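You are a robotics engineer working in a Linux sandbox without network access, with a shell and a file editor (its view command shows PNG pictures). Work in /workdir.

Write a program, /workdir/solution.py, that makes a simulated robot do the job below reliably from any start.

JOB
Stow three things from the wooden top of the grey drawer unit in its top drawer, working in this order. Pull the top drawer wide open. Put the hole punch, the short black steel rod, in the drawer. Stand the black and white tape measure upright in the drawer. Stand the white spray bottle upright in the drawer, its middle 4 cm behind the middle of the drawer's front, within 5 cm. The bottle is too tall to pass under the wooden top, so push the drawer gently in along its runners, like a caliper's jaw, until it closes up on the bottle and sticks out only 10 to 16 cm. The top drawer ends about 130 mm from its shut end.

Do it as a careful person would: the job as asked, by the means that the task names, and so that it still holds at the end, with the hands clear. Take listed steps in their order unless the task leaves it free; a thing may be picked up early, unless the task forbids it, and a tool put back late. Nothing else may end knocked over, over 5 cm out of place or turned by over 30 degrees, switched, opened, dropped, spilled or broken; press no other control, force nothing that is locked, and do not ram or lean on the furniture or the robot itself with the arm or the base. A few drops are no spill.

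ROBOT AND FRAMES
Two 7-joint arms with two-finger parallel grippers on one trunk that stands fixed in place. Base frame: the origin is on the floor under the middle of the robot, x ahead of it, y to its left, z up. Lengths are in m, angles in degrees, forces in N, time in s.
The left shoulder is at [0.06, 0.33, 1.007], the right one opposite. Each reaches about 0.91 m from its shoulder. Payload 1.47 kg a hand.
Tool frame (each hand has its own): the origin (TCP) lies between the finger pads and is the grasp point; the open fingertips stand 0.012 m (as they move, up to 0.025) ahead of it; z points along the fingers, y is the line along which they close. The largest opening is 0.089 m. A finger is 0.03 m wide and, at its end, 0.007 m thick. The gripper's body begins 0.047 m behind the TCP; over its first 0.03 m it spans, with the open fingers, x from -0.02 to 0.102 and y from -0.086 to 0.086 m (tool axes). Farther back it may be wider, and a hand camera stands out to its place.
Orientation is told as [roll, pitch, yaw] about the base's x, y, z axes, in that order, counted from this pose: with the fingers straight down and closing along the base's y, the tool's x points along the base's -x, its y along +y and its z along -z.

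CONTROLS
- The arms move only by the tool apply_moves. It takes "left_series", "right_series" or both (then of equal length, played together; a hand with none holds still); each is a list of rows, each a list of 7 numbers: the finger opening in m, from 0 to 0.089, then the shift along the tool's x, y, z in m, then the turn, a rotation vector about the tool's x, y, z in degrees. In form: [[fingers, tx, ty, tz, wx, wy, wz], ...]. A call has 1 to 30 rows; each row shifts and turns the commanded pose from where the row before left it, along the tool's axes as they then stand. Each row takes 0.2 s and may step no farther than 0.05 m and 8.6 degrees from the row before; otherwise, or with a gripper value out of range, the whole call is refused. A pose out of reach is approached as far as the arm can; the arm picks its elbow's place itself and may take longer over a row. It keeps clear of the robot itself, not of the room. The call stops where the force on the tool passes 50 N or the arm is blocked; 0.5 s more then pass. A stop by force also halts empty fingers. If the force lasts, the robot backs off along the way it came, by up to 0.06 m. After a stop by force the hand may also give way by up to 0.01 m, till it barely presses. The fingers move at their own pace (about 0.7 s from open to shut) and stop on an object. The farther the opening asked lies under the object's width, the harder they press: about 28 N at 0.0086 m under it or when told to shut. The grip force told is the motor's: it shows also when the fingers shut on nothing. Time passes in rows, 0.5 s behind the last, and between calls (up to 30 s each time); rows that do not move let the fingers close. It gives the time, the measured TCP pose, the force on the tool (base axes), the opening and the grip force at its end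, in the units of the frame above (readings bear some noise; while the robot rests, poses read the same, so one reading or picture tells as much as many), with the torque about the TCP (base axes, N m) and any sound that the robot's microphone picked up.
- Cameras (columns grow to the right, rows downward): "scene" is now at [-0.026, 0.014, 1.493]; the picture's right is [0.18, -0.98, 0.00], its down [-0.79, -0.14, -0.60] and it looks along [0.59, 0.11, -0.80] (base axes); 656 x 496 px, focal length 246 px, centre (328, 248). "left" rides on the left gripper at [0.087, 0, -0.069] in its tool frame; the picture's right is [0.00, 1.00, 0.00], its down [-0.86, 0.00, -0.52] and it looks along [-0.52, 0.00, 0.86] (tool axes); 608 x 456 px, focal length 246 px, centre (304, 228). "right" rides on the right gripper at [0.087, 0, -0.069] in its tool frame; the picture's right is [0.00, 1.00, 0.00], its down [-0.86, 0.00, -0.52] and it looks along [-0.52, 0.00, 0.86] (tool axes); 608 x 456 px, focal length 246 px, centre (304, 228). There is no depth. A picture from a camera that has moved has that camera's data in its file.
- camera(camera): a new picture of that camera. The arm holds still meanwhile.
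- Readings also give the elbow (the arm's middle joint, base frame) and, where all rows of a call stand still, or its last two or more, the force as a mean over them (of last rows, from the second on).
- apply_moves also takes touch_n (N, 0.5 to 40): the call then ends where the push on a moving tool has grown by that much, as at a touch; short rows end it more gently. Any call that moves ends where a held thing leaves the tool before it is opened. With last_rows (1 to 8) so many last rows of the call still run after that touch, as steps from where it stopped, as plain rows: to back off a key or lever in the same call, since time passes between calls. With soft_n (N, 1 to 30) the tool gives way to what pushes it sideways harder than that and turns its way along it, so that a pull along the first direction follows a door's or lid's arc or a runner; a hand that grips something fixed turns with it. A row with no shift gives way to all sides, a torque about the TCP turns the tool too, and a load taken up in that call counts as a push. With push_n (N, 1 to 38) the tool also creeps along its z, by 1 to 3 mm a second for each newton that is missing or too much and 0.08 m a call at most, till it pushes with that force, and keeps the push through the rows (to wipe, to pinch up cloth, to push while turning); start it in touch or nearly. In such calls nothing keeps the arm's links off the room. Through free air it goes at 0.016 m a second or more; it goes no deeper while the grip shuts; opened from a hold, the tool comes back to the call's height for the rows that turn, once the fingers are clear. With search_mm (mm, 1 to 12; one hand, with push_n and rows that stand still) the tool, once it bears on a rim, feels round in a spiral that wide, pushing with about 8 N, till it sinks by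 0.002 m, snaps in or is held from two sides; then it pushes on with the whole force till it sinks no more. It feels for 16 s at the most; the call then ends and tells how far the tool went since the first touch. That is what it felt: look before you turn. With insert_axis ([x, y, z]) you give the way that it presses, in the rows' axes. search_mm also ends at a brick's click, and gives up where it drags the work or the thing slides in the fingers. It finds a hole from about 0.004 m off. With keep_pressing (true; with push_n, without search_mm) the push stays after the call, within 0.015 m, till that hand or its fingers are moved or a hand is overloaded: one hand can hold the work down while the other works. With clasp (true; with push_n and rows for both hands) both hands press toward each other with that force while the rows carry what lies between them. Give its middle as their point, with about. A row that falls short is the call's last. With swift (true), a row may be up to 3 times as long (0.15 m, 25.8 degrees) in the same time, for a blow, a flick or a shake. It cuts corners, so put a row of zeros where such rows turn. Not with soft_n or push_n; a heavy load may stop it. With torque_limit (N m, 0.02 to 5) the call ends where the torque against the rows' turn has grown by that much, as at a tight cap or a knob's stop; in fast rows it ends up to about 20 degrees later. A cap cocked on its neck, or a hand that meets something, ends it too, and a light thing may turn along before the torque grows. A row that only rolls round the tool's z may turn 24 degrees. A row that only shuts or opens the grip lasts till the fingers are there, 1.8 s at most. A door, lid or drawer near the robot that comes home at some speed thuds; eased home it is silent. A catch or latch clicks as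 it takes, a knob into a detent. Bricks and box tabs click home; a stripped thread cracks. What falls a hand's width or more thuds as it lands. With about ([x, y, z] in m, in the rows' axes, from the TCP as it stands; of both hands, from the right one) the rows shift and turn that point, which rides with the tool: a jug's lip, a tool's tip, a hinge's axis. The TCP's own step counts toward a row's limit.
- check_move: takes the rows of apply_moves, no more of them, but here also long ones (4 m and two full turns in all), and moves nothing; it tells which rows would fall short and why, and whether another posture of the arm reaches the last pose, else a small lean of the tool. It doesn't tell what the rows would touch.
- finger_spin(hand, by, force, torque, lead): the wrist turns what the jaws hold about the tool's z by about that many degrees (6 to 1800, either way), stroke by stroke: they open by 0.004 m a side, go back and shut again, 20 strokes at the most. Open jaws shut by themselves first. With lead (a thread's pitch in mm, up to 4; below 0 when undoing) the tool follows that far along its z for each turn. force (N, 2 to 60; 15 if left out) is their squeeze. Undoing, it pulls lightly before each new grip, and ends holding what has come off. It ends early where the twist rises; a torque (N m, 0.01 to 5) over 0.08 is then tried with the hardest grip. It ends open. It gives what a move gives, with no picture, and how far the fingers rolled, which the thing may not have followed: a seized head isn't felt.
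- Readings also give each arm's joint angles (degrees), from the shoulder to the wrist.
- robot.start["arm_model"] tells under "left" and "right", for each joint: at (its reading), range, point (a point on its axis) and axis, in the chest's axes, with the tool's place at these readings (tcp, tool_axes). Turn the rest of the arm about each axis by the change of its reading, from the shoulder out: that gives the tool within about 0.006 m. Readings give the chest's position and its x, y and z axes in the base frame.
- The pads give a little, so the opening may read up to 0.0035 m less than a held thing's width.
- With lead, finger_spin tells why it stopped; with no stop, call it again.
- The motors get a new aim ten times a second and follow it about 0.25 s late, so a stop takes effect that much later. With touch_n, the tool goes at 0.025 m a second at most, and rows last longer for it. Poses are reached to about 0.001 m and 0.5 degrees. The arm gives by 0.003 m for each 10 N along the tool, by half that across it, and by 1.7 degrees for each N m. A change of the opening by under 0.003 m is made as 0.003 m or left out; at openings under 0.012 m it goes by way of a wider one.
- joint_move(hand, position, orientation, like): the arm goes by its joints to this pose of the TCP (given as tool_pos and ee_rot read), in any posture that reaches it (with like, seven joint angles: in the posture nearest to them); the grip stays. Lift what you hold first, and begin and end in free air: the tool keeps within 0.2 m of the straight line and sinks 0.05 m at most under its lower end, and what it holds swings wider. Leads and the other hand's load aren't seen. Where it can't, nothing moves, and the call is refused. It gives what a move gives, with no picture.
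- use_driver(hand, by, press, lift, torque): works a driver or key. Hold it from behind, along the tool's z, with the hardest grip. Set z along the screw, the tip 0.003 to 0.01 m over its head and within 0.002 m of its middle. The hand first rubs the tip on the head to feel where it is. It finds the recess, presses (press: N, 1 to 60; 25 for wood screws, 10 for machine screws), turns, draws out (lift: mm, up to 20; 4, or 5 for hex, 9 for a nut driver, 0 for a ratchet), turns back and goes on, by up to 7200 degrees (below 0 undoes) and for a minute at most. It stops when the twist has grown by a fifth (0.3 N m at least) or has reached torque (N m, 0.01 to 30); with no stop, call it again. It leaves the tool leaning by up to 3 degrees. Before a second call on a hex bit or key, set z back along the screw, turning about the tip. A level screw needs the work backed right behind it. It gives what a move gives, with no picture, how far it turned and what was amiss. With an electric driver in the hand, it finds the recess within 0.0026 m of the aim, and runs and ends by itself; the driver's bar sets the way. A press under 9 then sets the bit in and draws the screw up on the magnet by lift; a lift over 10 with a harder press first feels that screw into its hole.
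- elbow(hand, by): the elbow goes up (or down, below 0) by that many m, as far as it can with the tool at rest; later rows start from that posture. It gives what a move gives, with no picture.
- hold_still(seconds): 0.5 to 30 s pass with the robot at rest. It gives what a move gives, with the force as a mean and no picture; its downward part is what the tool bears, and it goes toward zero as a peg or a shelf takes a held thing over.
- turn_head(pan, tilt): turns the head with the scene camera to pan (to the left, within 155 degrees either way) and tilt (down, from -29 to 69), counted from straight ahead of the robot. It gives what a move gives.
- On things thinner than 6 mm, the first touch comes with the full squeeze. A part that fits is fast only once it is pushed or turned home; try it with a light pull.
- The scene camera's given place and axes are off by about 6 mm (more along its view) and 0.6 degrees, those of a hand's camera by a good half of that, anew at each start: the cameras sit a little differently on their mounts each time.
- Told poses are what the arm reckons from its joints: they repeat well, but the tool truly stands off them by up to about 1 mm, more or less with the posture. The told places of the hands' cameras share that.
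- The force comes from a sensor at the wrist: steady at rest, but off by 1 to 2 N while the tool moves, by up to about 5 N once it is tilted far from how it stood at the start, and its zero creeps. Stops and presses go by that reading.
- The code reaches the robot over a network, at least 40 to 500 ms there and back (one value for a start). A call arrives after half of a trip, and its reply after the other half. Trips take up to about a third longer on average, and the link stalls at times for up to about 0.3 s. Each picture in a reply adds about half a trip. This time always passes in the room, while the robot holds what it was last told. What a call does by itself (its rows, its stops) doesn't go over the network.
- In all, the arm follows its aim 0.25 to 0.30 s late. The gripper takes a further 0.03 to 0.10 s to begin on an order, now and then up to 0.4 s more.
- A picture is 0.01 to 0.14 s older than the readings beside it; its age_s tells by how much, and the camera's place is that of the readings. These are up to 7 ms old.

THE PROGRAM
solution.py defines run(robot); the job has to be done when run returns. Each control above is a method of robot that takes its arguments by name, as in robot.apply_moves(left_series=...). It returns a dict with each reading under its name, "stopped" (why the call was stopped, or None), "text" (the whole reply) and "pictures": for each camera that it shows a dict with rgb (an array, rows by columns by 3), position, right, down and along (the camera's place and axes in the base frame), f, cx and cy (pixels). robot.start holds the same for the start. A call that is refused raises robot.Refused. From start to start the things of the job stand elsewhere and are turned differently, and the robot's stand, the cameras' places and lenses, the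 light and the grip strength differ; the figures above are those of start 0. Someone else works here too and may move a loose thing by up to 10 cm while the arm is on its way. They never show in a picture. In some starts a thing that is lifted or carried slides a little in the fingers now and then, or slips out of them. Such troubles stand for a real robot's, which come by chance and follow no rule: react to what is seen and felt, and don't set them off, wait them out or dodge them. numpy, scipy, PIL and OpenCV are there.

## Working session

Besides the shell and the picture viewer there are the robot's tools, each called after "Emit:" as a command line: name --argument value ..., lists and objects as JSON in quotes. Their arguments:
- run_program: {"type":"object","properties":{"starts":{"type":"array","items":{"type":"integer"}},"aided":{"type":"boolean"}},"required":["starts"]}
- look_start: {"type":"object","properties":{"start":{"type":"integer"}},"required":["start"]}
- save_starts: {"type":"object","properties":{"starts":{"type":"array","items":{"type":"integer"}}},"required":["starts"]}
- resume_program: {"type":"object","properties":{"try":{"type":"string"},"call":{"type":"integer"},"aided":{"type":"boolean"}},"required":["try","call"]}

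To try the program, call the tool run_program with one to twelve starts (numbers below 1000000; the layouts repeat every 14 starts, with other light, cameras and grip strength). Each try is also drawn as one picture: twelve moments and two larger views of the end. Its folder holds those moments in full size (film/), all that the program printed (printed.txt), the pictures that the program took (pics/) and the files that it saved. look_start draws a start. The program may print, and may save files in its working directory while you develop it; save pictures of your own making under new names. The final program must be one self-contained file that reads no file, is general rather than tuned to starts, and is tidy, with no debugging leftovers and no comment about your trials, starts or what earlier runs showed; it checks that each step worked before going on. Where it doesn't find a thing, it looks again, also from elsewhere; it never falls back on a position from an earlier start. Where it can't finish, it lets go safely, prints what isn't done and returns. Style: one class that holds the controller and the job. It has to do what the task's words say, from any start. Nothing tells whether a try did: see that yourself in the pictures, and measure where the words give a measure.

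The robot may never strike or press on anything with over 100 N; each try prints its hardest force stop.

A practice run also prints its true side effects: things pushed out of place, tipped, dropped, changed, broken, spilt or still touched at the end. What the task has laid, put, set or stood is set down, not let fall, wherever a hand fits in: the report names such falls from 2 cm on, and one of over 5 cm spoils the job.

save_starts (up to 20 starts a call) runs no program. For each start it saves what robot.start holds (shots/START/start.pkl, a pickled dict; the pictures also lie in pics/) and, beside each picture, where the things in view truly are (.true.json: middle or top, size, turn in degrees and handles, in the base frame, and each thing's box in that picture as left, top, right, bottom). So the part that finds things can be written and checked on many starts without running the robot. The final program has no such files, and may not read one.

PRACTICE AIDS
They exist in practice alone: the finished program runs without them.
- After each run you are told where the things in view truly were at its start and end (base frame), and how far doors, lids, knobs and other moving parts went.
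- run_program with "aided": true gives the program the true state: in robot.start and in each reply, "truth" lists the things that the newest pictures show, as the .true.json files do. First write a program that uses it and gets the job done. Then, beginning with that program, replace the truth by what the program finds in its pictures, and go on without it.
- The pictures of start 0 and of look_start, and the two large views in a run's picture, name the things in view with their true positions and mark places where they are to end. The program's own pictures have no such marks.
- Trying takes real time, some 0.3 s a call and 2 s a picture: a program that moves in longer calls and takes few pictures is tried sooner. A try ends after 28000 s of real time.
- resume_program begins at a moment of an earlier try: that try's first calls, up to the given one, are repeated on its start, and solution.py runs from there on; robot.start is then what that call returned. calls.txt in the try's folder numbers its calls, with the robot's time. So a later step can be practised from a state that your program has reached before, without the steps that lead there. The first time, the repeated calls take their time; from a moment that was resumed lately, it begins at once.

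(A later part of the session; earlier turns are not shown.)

```bash
cd /workdir/dev; sed -n 1,480p stow.py
```

```text
"""Stow a hole punch, a tape measure and a spray bottle in the top drawer of a drawer unit.

Things are found by drawing simple models of them into the pictures and moving each model till its colours fit.
Moves are planned against boxes and balls that bound the furniture, the things and the arms. After every step
the robot looks again and takes up the first step that does not hold.

Poses are 4 x 4 matrices in the frame of the unit: its origin is the middle of the wooden top's upper front edge,
x points into the unit, y to the left and z up. Lengths are in m, angles in degrees, forces in N.
"""
import collections
import functools
import itertools

import cv2
import numpy as np
from numpy.linalg import inv, norm
from scipy.spatial.transform import Rotation


# ---- Geometry ----

def shift(x=0.0, y=0.0, z=0.0):
    pose = np.eye(4)
    pose[:3, 3] = x, y, z
    return pose


def turn(axis, degrees):
    i, j = {"x": (1, 2), "y": (2, 0), "z": (0, 1)}[axis]
    pose = np.eye(4)
    pose[i, i] = pose[j, j] = np.cos(np.radians(degrees))
    pose[j, i] = np.sin(np.radians(degrees))
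    pose[i, j] = -pose[j, i]
    return pose


def aim(position, heading=0.0, tilt=0.0, roll=0.0):
    """Tool pose whose fingers lean by tilt from straight down toward heading."""
    down = np.diag([-1.0, 1.0, -1.0, 1.0])
    return shift(*position) @ turn("z", heading) @ turn("y", -tilt) @ down @ turn("z", roll)


def carry_points(poses, points):
    return points @ np.swapaxes(poses[..., :3, :3], -1, -2) + poses[..., None, :3, 3]


def apart(a, b):
    """Distance and angle between poses."""
    cosine = (np.sum(a[..., :3, :3] * b[..., :3, :3], axis=(-1, -2)) - 1) / 2
    return norm(a[..., :3, 3] - b[..., :3, 3], axis=-1), np.degrees(np.arccos(np.clip(cosine, -1, 1)))


def direction(vectors):
    return vectors / np.maximum(norm(vectors, axis=-1, keepdims=True), 1e-9)


def dot(a, b):
    return np.sum(a * b, axis=-1)


def across(vectors, normal):
    """Directions of the vectors' parts that are square to normal."""
    return direction(vectors - normal * dot(vectors, normal)[..., None])


def angle_between(a, b):
    return np.degrees(np.arccos(np.clip(dot(a, b), -1, 1)))


def block(low, high, pose=np.eye(4), margin=0.0):
    """Box as its middle's pose and its half sizes."""
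    low, high = np.array(low, float), np.array(high, float)
    return pose @ shift(*(low + high) / 2), (high - low) / 2 + margin


def lattice(*axes):
    return np.array(list(itertools.product(*axes)), float)


def rings(*sections):
    """Points round a body whose sections (z, half length, half width) are ovals."""
    angles = np.linspace(0, 2 * np.pi, 16, endpoint=False)
    return np.array([(a * np.cos(t), b * np.sin(t), z) for z, a, b in sections for t in angles])


def slab(outline, *ys):
    """Points of a plate with this outline (x, z) between the given y."""
    return np.array([(x, y, z) for x, z in outline for y in ys])


def arc(radius, height, degrees):
    return [(radius * np.cos(t), height + radius * np.sin(t)) for t in np.radians(np.arange(0, degrees + 1, 20))]


def ramp(values, low, high):
    return np.clip((values - low) / (high - low), 0, 1)


def square(radius):
    return np.ones((2 * int(radius) + 1,) * 2, np.uint8)


def first(entry):
    return entry[0]


def climb(score, state, moves, rounds):
    """Pattern search: make any move that raises the score, with ever smaller steps."""
    best, size = score(state), 1.0
    for _ in range(60):
        before = best
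        for move, sign in itertools.product(moves, (1, -1)):
            trial = move(state, sign * size)
            value = score(trial)
            if value > best:
                best, state = value, trial
        if best == before:
            size /= 2
            if size < 0.5 ** rounds:
                break
    return best, state


# ---- The robot and the drawer unit ----

HANDS = {"left": 1, "right": -1}
CAMERAS = (*HANDS, "scene")
OPEN = 0.088
CAMERA_PLACE = (0.087, 0, -0.069)
UPPER_ARM, FOREARM, WRIST_OFFSET, HAND_LENGTH = 0.298, 0.351, 0.076, 0.247
STAND_EDGE = 0.16
PARKED_JOINTS = [0, -50, -16, 123, 12, 93, 122]

TOP_HEIGHT, TOP_DEPTH, TOP_HALF_WIDTH, TOP_THICKNESS = 0.9, 0.598, 0.308, 0.021
FRONT_FACE, FRONT_THICKNESS, FRONT_TOP = 0.028, 0.032, -0.029
HANDLE_LEVEL, FLOOR_LEVEL, WALL_TOP, INNER_HALF_WIDTH = -0.0955, -0.135, -0.058, 0.257
TOP_POINTS = lattice(np.linspace(0, TOP_DEPTH, 12), np.linspace(-1, 1, 12) * TOP_HALF_WIDTH, (-TOP_THICKNESS, 0))
WORK_DEPTH, SIDE_WALL = 0.4, 0.74

BOTTLE_SETBACK, LIFT, TRIES = 0.04, 0.025, 10
YAWS = range(0, 360, 15)


# ---- The things ----

PUNCH, TAPE, BOTTLE = "hole punch", "tape measure", "spray bottle"

# What a pixel counts for a part's paint, by what lies behind the part and by what the pixel shows: wood, white,
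# black, orange, a thin dark streak, and more light than its neighbours. The margin round a thing is bare, unlike
# that round a shadow.
PAINTS = BLANK, WHITE, BLACK, ORANGE, PRINTED, DISC, MARGIN, STREAK, STREAK_MARGIN = range(9)
EVIDENCE = {
    "room": {WHITE: (-0.5, 0, -0.3, -0.5, 0, 0), ORANGE: (-1, -1, -1, 3, 0, 0)},
    "top": {WHITE: (-1, 1, 0.3, 0, 0, 0), ORANGE: (-1, -1, -1, 3, 0, 0), PRINTED: (-0.3, 1, 0.7, 1, 0, 0),
            BLACK: (-1, 0.4, 1, -1, 0, -1), DISC: (-0.6, 1, 0.6, 0, 0, 1), MARGIN: (0, -0.4, -0.4, 0, 0, 0),
            STREAK: (-0.2, 0.3, 0, -1, 1.2, 0), STREAK_MARGIN: (0, -0.2, -0.2, 0, -0.5, 0)},
    "drawer": {WHITE: (-0.5, 0, -0.3, 0, 0, 0), ORANGE: (0, -1, -1, 3, 0, 0), PRINTED: (0.6, 0, 0, 1, 0, 0),
               BLACK: (-0.5, -0.35, 0.3, -1, 0, -3), DISC: (0, 0, 0, 0, 0, 1.5), MARGIN: (0, 0, -0.3, 0, 0, 0),
               STREAK: (-1, -0.2, -0.2, -1, 1.2, 0), STREAK_MARGIN: (0, 0, 0, 0, -0.5, 0)},
}


def make_grip(pose, width, gap, cost, skew=0):
    """A way to take a thing: the tool's pose on it, its width there and the opening that goes over it.

    A thing that is taken askew turns to the jaws as they shut."""
    return {"pose": turn("z", skew) @ pose, "width": width, "gap": gap, "cost": cost, "skew": skew}


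def on_head(heading, tilt, roll):
    """Tool pose whose fingertips are on the bottle's axis and just clear of its collar."""
    sine, cosine = np.sin(np.radians(tilt)), np.cos(np.radians(tilt))
    return turn("z", heading) @ aim((-0.015 * sine, 0, 0.2295 + 0.0256 * cosine + 0.015 * sine), 0, tilt, roll)


def tipped(lean):
    """Pose of the bottle when it leans by this angle over a long edge of its base."""
    edge = shift(y=-np.copysign(0.028, lean))
    return edge @ turn("x", lean) @ inv(edge)


def lean_of(pose):
    return np.degrees(np.arctan2(pose[2, 1], pose[2, 2]))


ROD = rings((-0.047, 0.6, 0.6), (-0.03, 1, 1), (0.047, 1, 1))[:, ::-1]
CASE = slab(arc(0.036, -0.002, 180) + [(-0.0355, -0.034), (0.0355, -0.034)], -0.013, 0.013)
ROD_MIDDLE, CASE_MIDDLE = (0, 0, 0.006), (0, 0, 0.0335)
ON_A_FACE = [shift(z=0.016) @ turn("x", side) @ inv(shift(*CASE_MIDDLE)) for side in (90, -90)]
ON_THE_RIM = [shift(z=0.0345) @ turn("y", roll) @ inv(shift(*CASE_MIDDLE)) for roll in (98, 130, 165)]

# A thing's frame lies in the middle of its underside, x along its length. "boxes" and "balls" bound it. "rests"
# are the ways it can stand or lie. "parts" and "margin" are painted convex bodies, and "mark" is the paint, middle
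# and radius of its most telling part. To count as seen it needs the "least score" (from afar, from close by) and,
# from close by, the "least agreement" (on the top, in the drawer).
THINGS = {
    PUNCH: {
        "boxes": [((-0.048, -0.008, 0), (0.048, 0.008, 0.015))],
        "balls": [(x, 0, 0.008, 0.008) for x in np.linspace(-0.042, 0.042, 7)],
        "grips": [make_grip(aim(ROD_MIDDLE, heading, tilt, roll), 0.012, 0.042, tilt / 25 + abs(skew) / 10, skew)
                  for heading in (0, 180) for skew in (0, -20, 20)
                  for tilt in range(0, 41, 10) for roll in (0, 180) if tilt or not heading],
        "rests": [np.eye(4)],
        "parts": [(STREAK, ROD * (1, 0.005, 0.005) + ROD_MIDDLE)],
        "margin": [(STREAK_MARGIN, lattice((-0.065, 0.065), (-0.024, 0.024), (0,)) + ROD_MIDDLE),
                   (BLANK, ROD * (1.1, 0.011, 0.011) + ROD_MIDDLE)],
        "mark": (STREAK, ROD_MIDDLE, 0.006),
        "least score": (12, 2.5),
        "least agreement": (0.4, 0.4),
    },
    TAPE: {
        "boxes": [((-0.036, -0.016, 0), (0.036, 0.016, 0.067))],
        "balls": [(x, 0, z, 0.017) for x in (-0.022, 0, 0.022) for z in (0.017, 0.05)],
        "grips": [
            *(make_grip(aim((0, 0, height), heading + side, tilt, roll), width, gap, cost + tilt / 60)
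              for heading, height, width, gap, cost in ((0, 0.035, 0.032, 0.077, 0), (90, 0.03, 0.072, OPEN, 1.5))
              for side in (0, 180) for tilt in range(0, 181, 10) for roll in (0, 180) if tilt or not side),
            *(make_grip(shift(*CASE_MIDDLE) @ turn("x", side) @ aim((0, 0, 0), heading, tilt, roll), 0.067, OPEN,
                        2 + tilt / 60)
              for side in (90, -90) for heading in (0, 180) for tilt in (0, 20, 40) for roll in (0, 180))],
        "rests": [np.eye(4), *ON_A_FACE],
        "parts": [(BLACK, CASE + CASE_MIDDLE), *((DISC, slab(arc(0.027, 0.033, 340), y)) for y in (-0.015, 0.015))],
        "margin": [(MARGIN, CASE * (1.5, 2, 1.5) + CASE_MIDDLE), (BLANK, CASE * (1.15, 1.3, 1.15) + CASE_MIDDLE)],
        "mark": (BLACK, CASE_MIDDLE, 0.02),
        "least score": (22, 3),
        "least agreement": (0.35, 0.25),
    },
    BOTTLE: {
        "boxes": [((-0.055, -0.032, 0), (0.055, 0.032, 0.13)), ((-0.04, -0.027, 0.13), (0.04, 0.027, 0.195)),
                  ((-0.062, -0.019, 0.195), (0.044, 0.019, 0.272))],
        "balls": [*((x, 0, z, 0.029) for x in (-0.025, 0.025) for z in (0.029, 0.07, 0.11)),
                  (0, 0, 0.16, 0.025), (0, 0, 0.2, 0.02), (-0.04, 0, 0.21, 0.012),
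                  *((x, 0, 0.25, 0.02) for x in (-0.042, -0.01, 0.024))],
        "grips": [
            *(make_grip(on_head(heading, tilt, roll), 0.027, 0.072, tilt / 45 + abs(skew) / 12, skew)
              for heading in (0, 180) for skew in (0, -20, 20)
              for tilt in range(0, 81, 10) for roll in (0, 180) if tilt or heading),
            *(make_grip(aim((0, 0, 0.19), 180 + side, tilt, roll) @ shift(z=-0.008), 0.031, 0.076, 4 + abs(side) / 50)
              for side in (0, -25, 25, -50, 50) for tilt in (65, 80, 90) for roll in (0, 180))],
        "rests": [np.eye(4), *(tipped(side * lean) for lean in (90, 82, 75, 67, 58, 47, 30) for side in (1, -1))],
        "parts": [(PRINTED, rings((0.002, 0.051, 0.028), (0.1, 0.052, 0.029))),
                  (WHITE, rings((0.1, 0.052, 0.029), (0.135, 0.038, 0.023))),
                  (WHITE, rings((0.135, 0.038, 0.023), (0.172, 0.014, 0.013))),
                  (WHITE, rings((0.172, 0.013, 0.013), (0.205, 0.013, 0.013))),
                  (ORANGE, rings((0.205, 0.0155, 0.0155), (0.225, 0.0155, 0.0155))),
                  (ORANGE, rings((0.225, 0.01, 0.01), (0.236, 0.01, 0.01))),
                  (WHITE, slab([(-0.044, 0.242), (-0.044, 0.268), (0.03, 0.269), (0.04, 0.24), (0, 0.236)],
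                               -0.013, 0.013)),
                  (ORANGE, lattice((-0.058, -0.044), (-0.009, 0.009), (0.246, 0.264))),
                  (ORANGE, slab([(-0.046, 0.198), (-0.041, 0.198), (-0.028, 0.24), (-0.04, 0.242)], -0.006, 0.006))],
        "margin": [],
        "mark": (ORANGE, (0, 0, 0.22), 0.012),
        "least score": (45, 8),
        "least agreement": (0.55, 0.2),
    },
}


class Stower:
    """The controller and the job."""

    def __init__(self, robot):
        self.robot = robot
        self.state = dict(robot.start)
        self.jaws = {hand: OPEN for hand in HANDS}
        self.unit, self.unit_touched = np.eye(4), False
        self.opening, self.ajar = 0.0, False
        self.places, self.set_down, self.studied = {}, set(), set()
        self.held, self.tare = None, 0.0
        self.tries, self.misses = collections.Counter(), collections.defaultdict(list)
        self.wood_tones = {camera: (0.22, -0.38) for camera in CAMERAS}
        self.offsets = {camera: np.zeros(2) for camera in CAMERAS}

    # ---- Moving the arms ----

    def call(self, control, **arguments):
        try:
            reply = getattr(self.robot, control)(**arguments)
        except self.robot.Refused as refusal:
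            raise RuntimeError(f"{control} was refused ({refusal})") from None
        self.state.update(reply)
        return reply

    def tool(self, hand):
        roll, pitch, yaw = self.state[f"{hand}_ee_rot"]
        pose = turn("z", yaw) @ turn("y", pitch) @ turn("x", roll) @ aim((0, 0, 0))
        return inv(self.unit) @ shift(*self.state[f"{hand}_tool_pos"]) @ pose

    def width(self, hand):
        return self.state[f"{hand}_gripper_width"]

    def weight(self, hand):
        return -self.state[f"{hand}_force"][2]

    def rows(self, hand, path, stride, swing):
        """Rows that take the tool through the poses of path."""
        rows, here = [], self.tool(hand)
        for there in path:
            offset = there[:3, 3] - here[:3, 3]
            rotation = Rotation.from_matrix(here[:3, :3].T @ there[:3, :3]).as_rotvec()
            count = int(max(norm(offset) / stride, np.degrees(norm(rotation)) / swing)) + 1
            for k in range(count):
                axes = here[:3, :3] @ Rotation.from_rotvec(rotation * k / count).as_matrix()
                rows.append([self.jaws[hand], *(axes.T @ offset / count).tolist(),
                             *np.degrees(rotation / count).tolist()])
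            here = there
        return rows

    def reachable(self, hand, path):
        try:
            reply = self.robot.check_move(**{f"{hand}_series": self.rows(hand, path, 1.0, 180)})
        except self.robot.Refused:
            return False
        return "fall short" not in reply["text"]

    def glide(self, hand, path, stride=0.035, swing=8.0, **options):
        """Follow path, raising an elbow that swings out toward the wall; returns why the arm stopped, or None."""
        rows, batch = self.rows(hand, path, stride, swing), 30 if options or self.held else 12
        for begin in range(0, len(rows), batch):
            if begin and self.from_base(self.state[f"{hand}_elbow"])[1] > SIDE_WALL - 0.2:
                self.call("elbow", hand=hand, by=0.15)
            stopped = self.call("apply_moves", **{f"{hand}_series": rows[begin:begin + batch]}, **options)["stopped"]
            if stopped:
                return stopped
        return None

    def move(self, hand, path, **options):
        """Follow path to its end, or raise."""
        stopped = self.glide(hand, path, **options)
        distance, angle = apart(self.tool(hand), path[-1])
        if stopped or distance > 0.012 or angle > 5:
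            raise RuntimeError(f"the {hand} hand did not arrive: {(stopped or 'out of reach').split(';')[0]}")

    def feel(self, hand, goal, newtons=3.0):
        """Go toward goal until the tool meets something; tells whether it did."""
        return bool(self.glide(hand, [goal], 0.005, touch_n=newtons))

    def set_jaws(self, hand, width, **options):
        self.jaws[hand] = float(width)
        self.call("apply_moves", **{f"{hand}_series": [[self.jaws[hand], 0, 0, 0, 0, 0, 0]] * 2}, **options)
        return self.width(hand)

    def travel(self, hand, goal):
        """Go to goal by a clear route; False if there is none."""
        for path in self.routes(hand, self.tool(hand), goal, self.jaws[hand]):
            if self.reachable(hand, path):
                self.move(hand, path)
                return True
        return False

    def parking(self, hand):
        """Pose beside the drawer, out of the head's view, from which the hand's camera sees the top."""
        side = HANDS[hand]
        return inv(self.unit) @ aim((0.3, 0.38 * side, 1.2), -45 * side, 28)

    def parked(self, hand):
        distance, angle = apart(self.tool(hand), self.parking(hand))
        return distance < 0.02 and angle < 8

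    def park(self, but=None):
        """Park the hands, except the one named, each in its usual posture."""
        for hand in HANDS:
            if hand == but or self.parked(hand):
                continue
            self.jaws[hand] = OPEN
            if not self.travel(hand, self.parking(hand)):
                self.feel(hand, shift(z=max(0.02, 0.35 - self.tool(hand)[2, 3])) @ self.tool(hand), 10)
            twisted = np.abs(np.subtract(self.state[f"{hand}_joint angles"], PARKED_JOINTS)).max() > 12
            if twisted or not self.parked(hand):
                pose = self.unit @ self.parking(hand) @ inv(aim((0, 0, 0)))
                self.call("joint_move", hand=hand, position=pose[:3, 3].tolist(), like=PARKED_JOINTS,
                          orientation=Rotation.from_matrix(pose[:3, :3]).as_euler("xyz", degrees=True).tolist())

    # ---- The robot's shape and the room's ----

    @staticmethod
    def fingertip(width):
        """How far the fingertips stand ahead of the TCP at this opening."""
        return np.sqrt(0.055 ** 2 - (width / 2 - 0.008) ** 2) - 0.0294

    def hand_balls(self, width):
        """Spheres (x, y, z, radius) that cover the hand, in the tool frame."""
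        tip, half = self.fingertip(width), width / 2
        side = [(x, half + 0.004, tip - 0.004, 0.004) for x in (-0.012, 0, 0.012)]
        side += [(x, half + 0.007, tip - back, 0.008) for x in (-0.009, 0.009) for back in (0.018, 0.034)]
        side += [(0, half + 0.014, tip - 0.052, 0.015), (0, 0.041 + 0.4 * width, -0.045 - 0.3 * width, 0.015),
                 (-0.01, 0.04, -0.06, 0.015), (0.02, 0.04, -0.06, 0.015),
                 (0.005, 0.024, -0.08, 0.035), (0.003, 0.018, -0.115, 0.04), (0, 0.014, -0.15, 0.042)]
        middle = [(-0.044, 0, -0.097, 0.026), (0.087, 0, -0.078, 0.028), (0.055, 0, -0.1, 0.016),
                  (0, 0, -0.19, 0.046), (0, 0, -0.23, 0.046), (0, 0, -0.27, 0.046)]
        return np.array(side + [(x, -y, z, r) for x, y, z, r in side] + middle)

    def from_base(self, point):
        return carry_points(inv(self.unit), np.array([point]))[0]

    def shoulder(self, hand):
        start = self.robot.start
        return self.from_base(np.add(start["arm_model"][hand]["point"][1], start["chest position"]))

    def posture(self, hand, poses):
        """Wrist, elbow, the last joint's angle from its stop, and the cost of the arm's strain."""
        shoulder, axis = self.shoulder(hand), poses[..., :3, 2]
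        heel = poses[..., :3, 3] - HAND_LENGTH * axis
        span = norm(heel + WRIST_OFFSET * across(shoulder - heel, axis) - shoulder, axis=-1)
        elbow = shoulder + (0, 0, 0.1)
        for _ in range(3):
            crank = across(elbow - heel, axis)
            wrist = heel + WRIST_OFFSET * crank
            line, length = direction(wrist - shoulder), norm(wrist - shoulder, axis=-1, keepdims=True)
            along = np.clip((length ** 2 + UPPER_ARM ** 2 - FOREARM ** 2) / (2 * length), -UPPER_ARM, UPPER_ARM)
            elbow = shoulder + along * line + np.sqrt(UPPER_ARM ** 2 - along ** 2) * across(np.eye(3)[2], line)
        twist = np.degrees(np.arctan2(dot(crank, poses[..., :3, 1]), dot(crank, poses[..., :3, 0]))) % 360
        forearm = direction(wrist - elbow)
        bend = angle_between(direction(heel - elbow), axis)
        roll = angle_between(across(axis, forearm), across(shoulder - elbow, forearm))
        strain = (np.maximum(span - 0.6, 0) / 0.03 + np.maximum(0.3 - span, 0) / 0.05
                  + np.maximum(np.abs(twist - 180) - 135, 0) / 20
                  + np.maximum(25 - bend, 0) / 15 + np.maximum(bend - 125, 0) / 20
                  + np.maximum(roll - 75, 0) / 20)
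        return wrist, elbow, twist, np.where((span > 0.643) | (span < 0.2), np.inf, strain)

    def inner_face(self):
        return FRONT_FACE + FRONT_THICKNESS - self.opening

    def obstacles(self, hand, ignore):
        """Boxes to keep off; the first two are the faces that things stand on."""
        face, inner = FRONT_FACE - self.opening, self.inner_face()
        top = block((0, -TOP_HALF_WIDTH, -TOP_THICKNESS), (TOP_DEPTH, TOP_HALF_WIDTH, 0))
        floor = block((inner, -0.27, -0.17), (0.1, 0.27, FLOOR_LEVEL))
        sides = [block((inner, y - 0.012, -0.17), (0.1, y + 0.012, WALL_TOP + 0.005))
                 for y in (-INNER_HALF_WIDTH - 0.01, INNER_HALF_WIDTH + 0.01)]
        body = block((FRONT_FACE, -0.29, -TOP_HEIGHT), (TOP_DEPTH, 0.29, -TOP_THICKNESS))
        shelves = block((0.12, -2, -TOP_HEIGHT), (1, -0.37, 1.5))
        walls = [block((x, y, -TOP_HEIGHT), (1, 2, 1.5)) for x, y in ((TOP_DEPTH, -2), (-2, SIDE_WALL))]
        other_hand = block((-0.07, -0.07, -0.32), (0.11, 0.07, 0.02), self.tool("left" if hand == "right" else "right"))
        boxes = [top, floor, *sides, body, shelves, *walls, other_hand]
        if "front" not in ignore:
            boxes += [block((face, -0.3, -0.175), (inner, 0.3, FRONT_TOP)),
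                      block((face - 0.028, -0.05, HANDLE_LEVEL - 0.02), (face, 0.05, HANDLE_LEVEL + 0.02))]
        if "back" not in ignore:
            boxes.append(block((WORK_DEPTH, -TOP_HALF_WIDTH, 0), (TOP_DEPTH, TOP_HALF_WIDTH, 0.065)))
        for name, pose in self.places.items():
            if name not in ignore:
                boxes += [block(low, high, pose, 0.003) for low, high in THINGS[name]["boxes"]]
        return boxes

    def clearance(self, hand, poses, width, ignore=(), load=None):
        """Least gaps of arm, hand and load to the standing faces and to all else; the arm's twist and strain."""
        balls = self.hand_balls(width)
        if load:
            name, in_hand = load
            cover = np.array(THINGS[name]["balls"])
            balls = np.vstack([balls, np.column_stack([carry_points(in_hand, cover[:, :3]), cover[:, 3]])])
        wrist, elbow, twist, strain = self.posture(hand, poses)
        shares = np.linspace(0, 1, 6)
        forearm = wrist[..., None, :] + shares[:, None] * (elbow - wrist)[..., None, :]
        points = np.float32(np.concatenate([carry_points(poses, balls[:, :3]), forearm], axis=-2))
        radii = np.concatenate([balls[:, 3], 0.055 + 0.035 * shares])
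        gaps = []
        for pose, half in self.obstacles(hand, ignore):
            beyond = np.abs((points - np.float32(pose[:3, 3])) @ np.float32(pose[:3, :3])) - np.float32(half)
            x, y, z = np.moveaxis(np.maximum(beyond, 0), -1, 0)
            gaps.append((np.sqrt(x * x + y * y + z * z) - radii).min(axis=-1))
        return np.min(gaps[:2], axis=0), np.min(gaps[2:], axis=0), twist, strain

    def pose_cost(self, hand, poses, width, ignore=(), load=None):
        ground, other, _, strain = self.clearance(hand, np.array(poses), width, ignore, load)
        tightness = np.maximum(0.03 - other, 0) / 0.012 + np.maximum(0.008 - other, 0) / 0.001
        return np.where((ground < -0.003) | (other < 0.001), np.inf, strain + tightness)

    # ---- Pictures ----

    def project(self, view, points):
        """Pixels and depths of points."""
        seen = carry_points(view["lens"] @ self.unit, points)
        return seen[..., :2] / np.maximum(seen[..., 2:], 0.02) + view["offset"], seen[..., 2]

    def outline(self, view, points):
        """The outline of a convex body in sixteenths of a pixel, or None if it is behind the camera."""
        pixels, depths = self.project(view, points)
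```

```bash
cd /workdir/dev; sed -n 480,930p stow.py
```

```text
        pixels, depths = self.project(view, points)
        ahead = depths > 0.02
        return cv2.convexHull(np.int32(16 * pixels[ahead]))[:, 0] if ahead.sum() > 2 else None

    def stencil(self, view, bodies, grow=0):
        """The pixels that show these convex bodies."""
        mask = np.zeros(view["tones"].shape[1:], np.uint8)
        for points in bodies:
            outline = self.outline(view, points)
            if outline is not None:
                cv2.fillConvexPoly(mask, outline, 1, shift=4)
        return cv2.dilate(mask, square(grow)) > 0

    def arm_pieces(self, hand, whole):
        """The convex pieces of the jaws and, if whole, of the rest of the arm."""
        tool, half, tip = self.tool(hand), self.width(hand) / 2 - 0.003, self.fingertip(self.width(hand)) + 0.003
        pad = [(half, tip), (half + 0.014, tip), (half + 0.027, tip - 0.04), (half, tip - 0.04)]
        links = [(half, tip - 0.035), (half + 0.034, tip - 0.035), (half + 0.045, -0.055), (0.004, -0.055)]
        pieces = [np.array([(x, side * y, z) for x in (-0.02, 0.02) for y, z in piece])
                  for piece in (pad, links) for side in (-1, 1)]
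        pieces.append(lattice((-0.03, 0.036), (-0.1, 0.1), (-0.08, -0.047)))
        if not whole:
            return [carry_points(tool, piece) for piece in pieces]
        pieces += [rings((-0.06, 0.045, 0.062), (-0.29, 0.05, 0.05)),
                   lattice((0.03, 0.115), (-0.026, 0.026), (-0.11, -0.055))]
        joints = [tool[:3, 3] - HAND_LENGTH * tool[:3, 2], self.posture(hand, tool)[0],
                  self.from_base(self.state[f"{hand}_elbow"]), self.shoulder(hand)]
        ball = 0.075 * direction(lattice(*[(-1, 0, 1)] * 3))
        return ([carry_points(tool, piece) for piece in pieces]
                + [np.vstack([one + ball, other + ball]) for one, other in zip(joints, joints[1:])])

    def make_view(self, camera, picture):
        """A picture as the tones of its pixels (red, blue, brightness), its projection and what the arms hide."""
        axes = np.array([picture[key] for key in ("right", "down", "along")])
        optics = np.array([[picture["f"], 0, picture["cx"] - 0.5], [0, picture["f"], picture["cy"] - 0.5], [0, 0, 1]])
        lens = np.vstack([optics @ np.column_stack([axes, -axes @ picture["position"]]), (0, 0, 0, 1)])
        red, green, blue = np.moveaxis(np.log(cv2.GaussianBlur(np.float32(picture["rgb"]), (0, 0), 0.6) + 8), -1, 0)
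        view = {"camera": camera, "lens": lens, "offset": np.zeros(2), "f": picture["f"],
                "eye": self.from_base(picture["position"]),
                "tones": np.array([red - green, blue - green, np.maximum(red, green)])}
        view["hidden"] = self.stencil(view, [piece for hand in HANDS if hand == camera or not self.parked(hand)
                                             for piece in self.arm_pieces(hand, hand != camera)])
        return view

    def photo(self, camera):
        return self.make_view(camera, self.call("camera", camera=camera)["pictures"][camera])

    def backdrops(self, view):
        """The pixels that show the top, and those that show the drawer's inside."""
        top, (x, y, _) = self.stencil(view, [TOP_POINTS]), view["eye"]
        levels = [WALL_TOP, FLOOR_LEVEL] if x > self.inner_face() and abs(y) < INNER_HALF_WIDTH else [WALL_TOP]
        inside = lattice(np.linspace(self.inner_face(), 0.1, 16), np.linspace(-1, 1, 16) * INNER_HALF_WIDTH, levels)
        return top, self.stencil(view, [inside]) & ~top

    def sort_colours(self, view):
        """Share each pixel among wood, white, black and orange, going by the wood's own tone, and find streaks."""
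        (red, blue, light), (top, drawer) = view["tones"], self.backdrops(view)
        wooden = top & ~view["hidden"] & (red - blue > 0.36) & (red > 0.05) & (red < 0.42)
        floor = drawer & ~view["hidden"]
        if wooden.sum() > 500:
            self.wood_tones[view["camera"]] = np.median(red[wooden]), np.median(blue[wooden])
        wood_red, wood_blue = self.wood_tones[view["camera"]]
        dark = np.where(drawer, np.median(light[floor]) - 0.05 if floor.any() else 0,
                        np.median(light[wooden] if wooden.sum() > 500 else light)) - light
        grey = ramp(wood_red - red + blue - wood_blue, 0.15, 0.35)
        black = np.maximum(grey * ramp(dark, 0.3, 0.7), ramp(dark, 0.6, 1.0))
        orange = ramp(red - wood_red, 0.12, 0.3) * (1 - black)
        white = grey * (1 - black - orange)
        sizes = [0.011 * view["f"] / max(view["eye"][2] - level, 0.06) for level in (FLOOR_LEVEL, 0)]
        filled = [cv2.morphologyEx(light, cv2.MORPH_CLOSE, square(size)) for size in sizes]
        streak = ramp(np.where(drawer, *filled) - light, 0.15, 0.5) * np.minimum(0.5 + black + 2 * white, 1)
        shown, lighter = np.float32(~view["hidden"]), 0
        for size, pixels in zip(sizes, (drawer, top)):
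            total, count = (cv2.GaussianBlur(part * shown * pixels, (0, 0), size / 2) for part in (light, 1))
            lighter += pixels * (light - total / (count + 1e-6))
        view["colours"] = np.float32([1 - white - black - orange, white, black, orange, streak, lighter]) * shown

    def prepare(self, view):
        """Work out what each pixel counts for each paint.

        Views from afar are shifted to fit the top; the shifts are found while no arm hides it."""
        camera = view["camera"]
        self.sort_colours(view)
        if all(map(self.parked, HANDS)):
            moves = [lambda offset, size, axis=axis: offset + 2 * size * axis for axis in np.eye(2)]
            _, self.offsets[camera] = climb(lambda offset: self.top_fit({**view, "offset": offset}),
                                            np.zeros(2), moves, 2)
        if camera not in HANDS or self.parked(camera):
            view["offset"] = self.offsets[camera]
        top, view["drawer"] = self.backdrops(view)
        view["gains"] = np.zeros((len(PAINTS), *top.shape), np.float32)
        for backdrop, pixels in (("room", ~top & ~view["drawer"]), ("top", top), ("drawer", view["drawer"])):
            for paint, weights in EVIDENCE[backdrop].items():
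                view["gains"][paint] += np.tensordot(np.float32(weights), view["colours"], 1) * pixels
        return view

    def look(self, camera):
        return self.prepare(self.photo(camera))

    # ---- Finding the unit ----

    def top_pixels(self, view):
        return self.stencil(view, [TOP_POINTS]) & ~view["hidden"]

    def top_fit(self, view):
        """How much more of the top's outline is filled with wood than with anything else."""
        return (view["colours"][0][self.top_pixels(view)] - 0.5).sum()

    def fit_unit(self, views, seeds):
        """Move the unit's frame from the seed with the warmest colour to where the views show the top.

        Tells whether the top's outline is then wood for the most part."""
        def warmth(unit):
            self.unit = unit
            tones = np.hstack([view["tones"][:2, self.top_pixels(view)] for view in views])
            return np.minimum(tones[0] - tones[1], 0.7).sum() / (tones.shape[1] + 3000)

        def score(unit):
            self.unit = unit
            return sum(self.top_fit(view) for view in views)

        moves = [lambda unit, size, axis=axis: shift(*0.02 * size * np.array(axis)) @ unit
                 for axis in ((1, 0, 0), (0, 1, 0), (0, 0, 1), (1, 0, -1), (2, 0, -1))]
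        moves.append(lambda unit, size: unit @ turn("z", 3 * size))
        self.unit = max(seeds, key=warmth)
        for rounds in (1, 4):
            for view in views:
                self.sort_colours(view)
            best, self.unit = climb(score, self.unit, moves, rounds)
        area = sum(self.top_pixels(view).sum() for view in views)
        return best > 0.15 * area > 0 and abs(self.unit[2, 3] - TOP_HEIGHT) < 0.15

    def find_unit(self):
        """Find the top roughly, turning the head if need be, and then finely from the parked hands."""
        seeds = [shift(x, y, TOP_HEIGHT) for x, y in lattice(np.arange(0.35, 0.9, 0.1), np.arange(-0.4, 0.45, 0.1))]
        pans = [0, 35, -35]
        while not self.fit_unit([self.photo(camera) for camera in CAMERAS], seeds):
            if not pans:
                raise RuntimeError("the drawer unit is nowhere to be seen")
            self.call("turn_head", pan=pans.pop(0), tilt=50)
        self.park()
        if not self.fit_unit([self.photo(camera) for camera in CAMERAS], [self.unit]):
            raise RuntimeError("the drawer unit's top is not where it was first seen")
        if abs(self.unit[1, 0]) < np.sin(np.radians(2)):
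            self.unit = shift(*self.unit[:3, 3])

    # ---- Finding the things ----

    @staticmethod
    def level_under(pose):
        """Height of the face under a thing: the top's or the drawer floor's."""
        return 0.0 if pose[2, 3] > FLOOR_LEVEL / 2 and pose[0, 3] > -0.03 else FLOOR_LEVEL

    def in_drawer(self, pose):
        return self.level_under(pose) == FLOOR_LEVEL

    @staticmethod
    def mark(name, pose):
        """Where a thing's most telling part is."""
        return carry_points(pose, np.array([THINGS[name]["mark"][1]]))[0]

    def gains(self, view, name, pose):
        """Draw a thing at a pose; returns what each pixel in the drawing's box counts for it, in cm2."""
        margin, parts = ([(paint, carry_points(pose, points)) for paint, points in THINGS[name][key]]
                         for key in ("margin", "parts"))
        parts.sort(key=lambda part: -norm(part[1].mean(axis=0) - view["eye"]))
        drawn = [(paint, self.outline(view, points)) for paint, points in margin + parts]
        drawn = [(paint, outline) for paint, outline in drawn if outline is not None]
        if not drawn:
            return np.zeros(1)
        corners = np.vstack([outline for _, outline in drawn]) // 16
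        (left, top), (right, bottom) = np.maximum([corners.min(axis=0), corners.max(axis=0) + 2], 0)
        gains = view["gains"][:, top:bottom, left:right]
        if not gains.size:
            return np.zeros(1)
        paints = np.zeros(gains.shape[1:], np.uint8)
        for paint, outline in drawn:
            cv2.fillConvexPoly(paints, np.int32(outline - (16 * left, 16 * top)), paint, shift=4)
        if name != BOTTLE and self.in_drawer(pose):
            paints *= view["drawer"][top:bottom, left:right]
        distance = norm((pose[:3, 3] if name == BOTTLE else self.mark(name, pose)) - view["eye"])
        return np.take_along_axis(gains, paints[None], 0) * (100 * distance / view["f"]) ** 2

    def support(self, views, name, pose):
        """How well the views bear a pose out. One that speaks against it counts half: the thing may be covered."""
        x, y, _ = carry_points(pose, THINGS[name]["parts"][0][1]).T
        if self.in_drawer(pose):
            fits = (x.min() > self.inner_face() - 0.008 and np.abs(y).max() < INNER_HALF_WIDTH + 0.004
                    and x.mean() < (0 if name == TAPE else 0.03))
        else:
            fits = x.mean() < WORK_DEPTH and abs(y.mean()) < TOP_HALF_WIDTH
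        if not fits:
            return -np.inf
        sums = np.array([self.gains(view, name, pose).sum() for view in views])
        return np.maximum(sums, 0.5 * sums).sum()

    def agreement(self, views, name, pose):
        """The share by which the pixels that speak for a pose outweigh those against it."""
        gains = np.concatenate([self.gains(view, name, pose).ravel() for view in views])
        return gains.sum() / (np.abs(gains).sum() + 1)

    def hints(self, views, name, rest, level):
        """Votes and rough poses, resting thus on a face, at which the views agree on a thing's most telling paint."""
        (paint, _, radius), mark, cell = THINGS[name]["mark"], self.mark(name, rest), 0.004
        xs, side = ((self.inner_face() - cell, 0.07), INNER_HALF_WIDTH) if level else ((0, WORK_DEPTH), TOP_HALF_WIDTH)
        grid = np.stack(np.meshgrid(np.arange(*xs, cell), np.arange(-side, side, cell), [level]), -1)[:, :, 0]
        votes = np.zeros(grid.shape[:2], np.float32)
        for view in views:
            pixels, depths = self.project(view, grid + (0, 0, mark[2]))
            gains = view["gains"][paint].clip(0, 1) * (view["drawer"] if level and name != BOTTLE else 1)
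            plan = (depths > 0.05) * cv2.remap(gains, np.float32(pixels), None, cv2.INTER_LINEAR)
            votes += cv2.morphologyEx(plan, cv2.MORPH_CLOSE, square(radius / cell))
        votes = np.subtract(*(cv2.GaussianBlur(votes ** 2, (0, 0), size * radius / cell) for size in (1, 2)))
        peaks = (votes == cv2.dilate(votes, square(4))) & (votes > 0.03)
        return [(vote, shift(*spot - mark * (1, 1, 0)) @ rest) for vote, spot in zip(votes[peaks], grid[peaks])]

    def guesses(self, views, name):
        """The best of some poses round the best hints, both for a thing that stands and for one that has fallen."""
        found, rests, score = [], THINGS[name]["rests"], functools.partial(self.support, views, name)
        for group, count in ((rests[:1], 3), (rests[1:], 8)):
            hints = [hint for rest in group for level in (0.0, FLOOR_LEVEL)
                     for hint in self.hints(views, name, rest, level)]
            for _, pose in sorted(hints, key=first)[-count:]:
                found += sorted((shift(x, y) @ self.spun(name, pose, yaw) for yaw in YAWS[::2]
                                 for x, y in 0.013 * lattice((-1, 0, 1), (-1, 0, 1))), key=score)[-2:]
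        return sorted(found, key=score)[-6:]

    def spun(self, name, pose, degrees):
        centre = shift(*self.mark(name, pose))
        return centre @ turn("z", degrees) @ inv(centre) @ pose

    def leant(self, pose, degrees):
        """A fallen bottle's pose with more lean and its head over the same spot; one that stands stays so."""
        lean = lean_of(pose)
        if abs(lean) < 5:
            return pose
        leaning = pose @ inv(tipped(lean)) @ tipped(np.copysign(np.clip(abs(lean) + degrees, 12, 90), lean))
        return shift(*(self.mark(BOTTLE, pose) - self.mark(BOTTLE, leaning))[:2]) @ leaning

    def nudges(self, name):
        """Small moves of a thing on the face that it rests on."""
        moves = [lambda pose, size: self.spun(name, pose, 12 * size)]
        moves += [lambda pose, size, axis=axis: shift(*0.008 * size * axis) @ pose for axis in np.eye(3)[:2]]
        if name == BOTTLE:
            moves.append(lambda pose, size: self.leant(pose, 6 * size))
        return moves

    def search(self, views, name):
        """The score and the pose that the views bear out best anywhere on the top or in the drawer."""
        score, moves = functools.partial(self.support, views, name), self.nudges(name)
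        rough = sorted((climb(score, pose, moves, 1) for pose in self.guesses(views, name)), key=first)
        seeds = [pose for _, pose in rough[-2:]]
        seeds += [self.spun(name, pose, yaw) for pose in seeds[-1:] for yaw in (-25, 25, -90, 90, 180)]
        return max((climb(score, pose, moves, 3) for pose in seeds), key=first, default=(0, None))

    def refine(self, views, name, expected, moves, slack=0.03):
        """The score and the pose that the views bear out best near the expected one."""
        def score(pose):
            distance, angle = norm(self.mark(name, pose) - self.mark(name, expected)), apart(pose, expected)[1]
            support = self.support(views, name, pose)
            return support * np.exp(-(distance / slack) ** 2 - (angle / 30) ** 2) if support > 0 else support

        starts = [move(expected, size) for move in moves for size in (-1.5, -0.75, 0, 0.75, 1.5)]
        return max((climb(score, pose, moves, 3) for pose in sorted(starts, key=score)[-2:]), key=first)

    def without_others(self, view, name):
        """The view with the pixels of the other things left out."""
        bodies = [carry_points(pose, points) for other, pose in self.places.items() if other != name
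                  for _, points in THINGS[other]["parts"]]
        return {**view, "gains": view["gains"] * ~self.stencil(view, bodies, 2)}

    def locate(self, views, name):
        """Note where the views show a thing. A small one that was set down stays there unless seen elsewhere."""
        views = [self.without_others(view, name) for view in views]
        least, known = THINGS[name]["least score"][0], self.places.pop(name, None)
        fits = [self.search(views, name)]
        if known is not None:
            score, pose = self.refine(views, name, known, self.nudges(name))
            distance, angle = apart(pose, known)
            if name in self.set_down and name != BOTTLE and score < least:
                score, pose = least, known
            elif name in self.set_down and distance < 0.012 and angle < 15:
                pose = known
            fits.append((1.25 * score, pose))
        score, pose = max(fits, key=first)
        if name in self.studied and score > least and norm(self.mark(name, pose) - self.mark(name, known)) < 0.02:
            pose = known
        else:
            self.studied.discard(name)
        if score > least:
            self.places[name] = pose

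    def viewpoints(self):
        """Hands and tool poses from which a face of the tape measure is seen from close by, the best first."""
        middle, options = self.mark(TAPE, self.places[TAPE]), []
        tools = np.array([aim(middle, *angles) @ shift(z=-0.12) for angles in lattice(YAWS, (0, 15, 30), (0, 180))])
        sight = direction(carry_points(tools, np.array([CAMERA_PLACE]))[:, 0] - middle)
        cost = 8 * np.maximum(0.75 - np.abs(sight @ self.places[TAPE][:3, 1]), 0)
        if self.in_drawer(self.places[TAPE]):
            wall, top = (middle + sight * (level - FLOOR_LEVEL) / sight[:, 2:] for level in (WALL_TOP, 0))
            covered = [top[:, 0], self.inner_face() - wall[:, 0], np.abs(wall[:, 1]) - INNER_HALF_WIDTH]
            cost += 100 * np.maximum(np.max(covered, axis=0) + 0.03, 0)
        for hand in HANDS:
            options += [(total, hand, tool) for total, tool in zip(cost + self.pose_cost(hand, tools, OPEN), tools)]
        return [(hand, tool) for total, hand, tool in sorted(options, key=first)[:8] if np.isfinite(total)]

    def edge_share(self, view, points):
        """The share of a convex body's outline near which the picture steps from dark to light, going outward."""
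        outline = self.outline(view, points)
        if outline is None:
            return 0.0
        sides = np.roll(outline, -1, axis=0) - outline
        spots = (outline + sides * np.linspace(0.06, 0.94, 8)[:, None, None]) / 16
        outward = direction(sides[:, ::-1] * (1, -1))
        light = np.array([cv2.remap(view["tones"][2], np.float32(spots + step * outward), None, cv2.INTER_LINEAR,
                                    borderMode=cv2.BORDER_REPLICATE) for step in range(-4, 5)])
        steps = ramp((light[2:] - light[:-2]).max(axis=0), 0.05, 0.3)
        return np.average(steps.mean(axis=0), weights=norm(sides, axis=1) + 1)

    def which_way_up(self, views):
        """The score and the pose that fit best, in colours and edges, for the tape measure resting where it is."""
        def merit(fit):
            score, pose = fit
            case, near = carry_points(pose, CASE + CASE_MIDDLE), int((views[0]["eye"] - pose[:3, 3]) @ pose[:3, 1] > 0)
            return score * (0.1 + self.edge_share(views[0], case) + self.edge_share(views[0], case[near::2]))

        known, score = self.places[TAPE], functools.partial(self.support, views, TAPE)
        spot = shift(*self.mark(TAPE, known)[:2], self.level_under(known))
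        seeds = [spot @ turn("z", yaw) @ rest for rest in (np.eye(4), ON_A_FACE[0], *ON_THE_RIM) for yaw in YAWS[::2]]
        return max((climb(score, pose, self.nudges(TAPE), 3) for pose in [known, *seeds]), key=merit)

    def study_tape(self):
        """Tell which way up the tape measure is, with a close look at the two corners that mark its base."""
        hand = next((hand for hand, tool in self.viewpoints() if self.travel(hand, tool)), None)
        if hand:
            score, self.places[TAPE] = self.which_way_up(self.close_views(hand, TAPE))
            if score > THINGS[TAPE]["least score"][1]:
                self.studied.add(TAPE)
            else:
                del self.places[TAPE]
            self.park()

    def survey(self):
        """Look for the things from afar and, for those that don't show, from over the drawer and the top."""
        def still_wanted():
            for name in wanted:
                self.locate(views, name)
            return [name for name in wanted if name not in self.places]

        self.park()
        views = [self.look(camera) for camera in CAMERAS]
        shut_in = [name for name in (PUNCH, TAPE) if self.stowed(name) and self.places[name][0, 3] > -0.03]
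        wanted = [name for name in reversed(THINGS) if name not in shut_in]
        wanted = still_wanted()
        for (hand, side), (x, tilt) in itertools.product(HANDS.items(), ((-0.2, 0), (-0.03, 15))):
            if wanted:
                self.park(but=hand)
                if self.travel(hand, aim((x, 0.1 * side, 0.32), -20 * side, tilt)):
                    views.append(self.look(hand))
                    wanted = still_wanted()
        self.park()
        if TAPE in self.places.keys() - self.studied and (self.in_drawer(self.places[TAPE]) or not self.upright(TAPE)):
            self.study_tape()

    def close_views(self, hand, name):
        """What the hand's camera shows of a thing; the bottle is too big for that camera alone."""
        cameras = [hand] + [camera for camera in CAMERAS if camera != hand and name == BOTTLE]
        return [self.without_others(self.look(camera), name) for camera in cameras]

    def inspect(self, hand, name):
        """Correct a thing's place from close by, or raise if it has gone from there."""
        views, known = self.close_views(hand, name), self.places[name]
        score, pose = self.refine(views, name, known, self.nudges(name))
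        if (score < THINGS[name]["least score"][1]
                or self.agreement(views, name, pose) < THINGS[name]["least agreement"][int(self.in_drawer(known))]
                or norm(self.mark(name, pose) - self.mark(name, known)) > 0.017):
            self.set_down.discard(name)
            self.studied.discard(name)
            raise RuntimeError(f"the {name} is not where it was seen before")
        self.places[name] = pose

    def hanging(self, hand):
        """The pose in which the bottle is seen to hang in the jaws."""
        tool = self.tool(hand)
        moves = [lambda pose, size, axis=axis: shift(*0.012 * size * axis) @ pose for axis in tool[:3, (0, 2)].T]
        moves.append(lambda pose, size: tool @ turn("y", 4 * size) @ inv(tool) @ pose)
        return self.refine(self.close_views(hand, BOTTLE), BOTTLE, tool @ self.held[1], moves, 0.08)[1]

    # ---- Planning ----

    @staticmethod
    def lines(begin, end, shares):
        """Points along some lines from begin to end, each by way of two more points."""
        one, two = (2 * begin + end) / 3, (begin + 2 * end) / 3
        vias = [(one + (0, y, z), two + (0, y, z)) for y in (0, -0.06, 0.06, -0.12, 0.12) for z in (0, 0.06, 0.14)]
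        corners = [np.array([x, point[1] + y, max(point[2], 0.03) + z]) for point in (begin, end)
                   for x in (-0.08, -0.2) for y in (0, -0.12, 0.12) for z in (0, 0.1)]
        corners += [point + (0, 0, z) for point in (begin, end) for z in (0.06, 0.14)]
        vias += [(via, (via + end) / 2) if norm(via - begin) < norm(via - end) else ((begin + via) / 2, via)
                 for via in corners]
        weights = np.maximum(1 - np.abs(3 * shares[:, None] - np.arange(4)), 0)
        return weights @ np.array([(begin, *pair, end) for pair in vias])

    def path_costs(self, hand, paths, width, ignore, load):
        """Costs of paths for their length, strain and tight spots. A load is to stay low and over the furniture."""
        ground, other, twist, strain = self.clearance(hand, paths, width, ignore, load)
        gap, strain = np.minimum(ground + 0.01, other), np.minimum(strain, 6)
        cost = (4 * norm(np.diff(paths[..., :3, 3], axis=-2), axis=-1).sum(axis=-1)
                + strain.mean(axis=-1) + strain.max(axis=-1) / 2
                + 150 * np.maximum(0.05 - (other if load else gap), 0).mean(axis=-1)
                + 4 * (np.abs(np.diff(twist, axis=-1)) > 180).sum(axis=-1))
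        if load:
            x, y = np.moveaxis((paths @ load[1])[..., :2, 3], -1, 0)
            outside = np.abs(y) - np.where(x > 0, TOP_HALF_WIDTH, INNER_HALF_WIDTH) + 0.05
            cost += 30 * (ground + np.maximum(outside + 0.05, 0)).mean(axis=-1)
            cost[outside.max(axis=-1) > np.maximum(outside[..., 0], 0) + 0.015] = np.inf
        cost[gap.min(axis=-1) < np.minimum(gap[..., [0, -1]].min(axis=-1) - 0.002, 0.012)] = np.inf
        return cost

    def routes(self, hand, start, goal, width, ignore=(), load=None):
        """The best clear path between two poses for each way round and each timing of the turn, the best first."""
        relative = Rotation.from_matrix(goal[:3, :3] @ start[:3, :3].T)
        spin = 2 * np.arctan2(*relative.as_quat(canonical=True)[2:])
        lean = (Rotation.from_rotvec([0, 0, -spin]) * relative).as_rotvec()
        shares, found = np.linspace(0, 1, 37), []
        lines = self.lines(start[:3, 3], goal[:3, 3], shares)
        timings = [timing[:, None] for timing in (shares, ramp(shares, 0, 2 / 3), ramp(shares, 1 / 3, 1))]
        for whole, timing in itertools.product((spin, spin - np.copysign(2 * np.pi, spin)), timings):
            turning = Rotation.from_rotvec(timing * [0, 0, whole]) * Rotation.from_rotvec(timing * lean)
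            paths = np.tile(np.eye(4), (*lines.shape[:2], 1, 1))
            paths[..., :3, :3], paths[..., :3, 3] = turning.as_matrix() @ start[:3, :3], lines
            costs = self.path_costs(hand, paths, width, ignore, load) + abs(whole) / 3
            found.append((costs.min(), list(paths[costs.argmin(), 4::4])))
        return [path for cost, path in sorted(found, key=first) if np.isfinite(cost)]

    def grasp_pose(self, name, grip):
        """The grip on the thing where it is, raised so that the fingertips clear what it rests on."""
        pose = self.places[name] @ grip["pose"]
        lowest = pose[2, 3] + self.fingertip(grip["width"]) * pose[2, 2] - 0.015 * abs(pose[2, 0])
        return shift(z=max(0.0, self.level_under(self.places[name]) + 0.0015 - lowest)) @ pose

    def load(self, name, grip):
        """A thing and its pose in the tool's frame, once the jaws have shut on it with this grip."""
        return name, inv(self.grasp_pose(name, grip)) @ self.places[name] @ turn("z", grip["skew"])

    def distrust(self, hand, name, pose):
        """Cost of a grasp for being like those that have missed the thing."""
        return sum(2 * max(1 - apart(pose, missed)[1] / 40, 0) for missed in self.misses[hand, name])

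    def spots_in_drawer(self, name):
        """Poses at which a thing is stowed, and their costs. The middle lane is the bottle's."""
```

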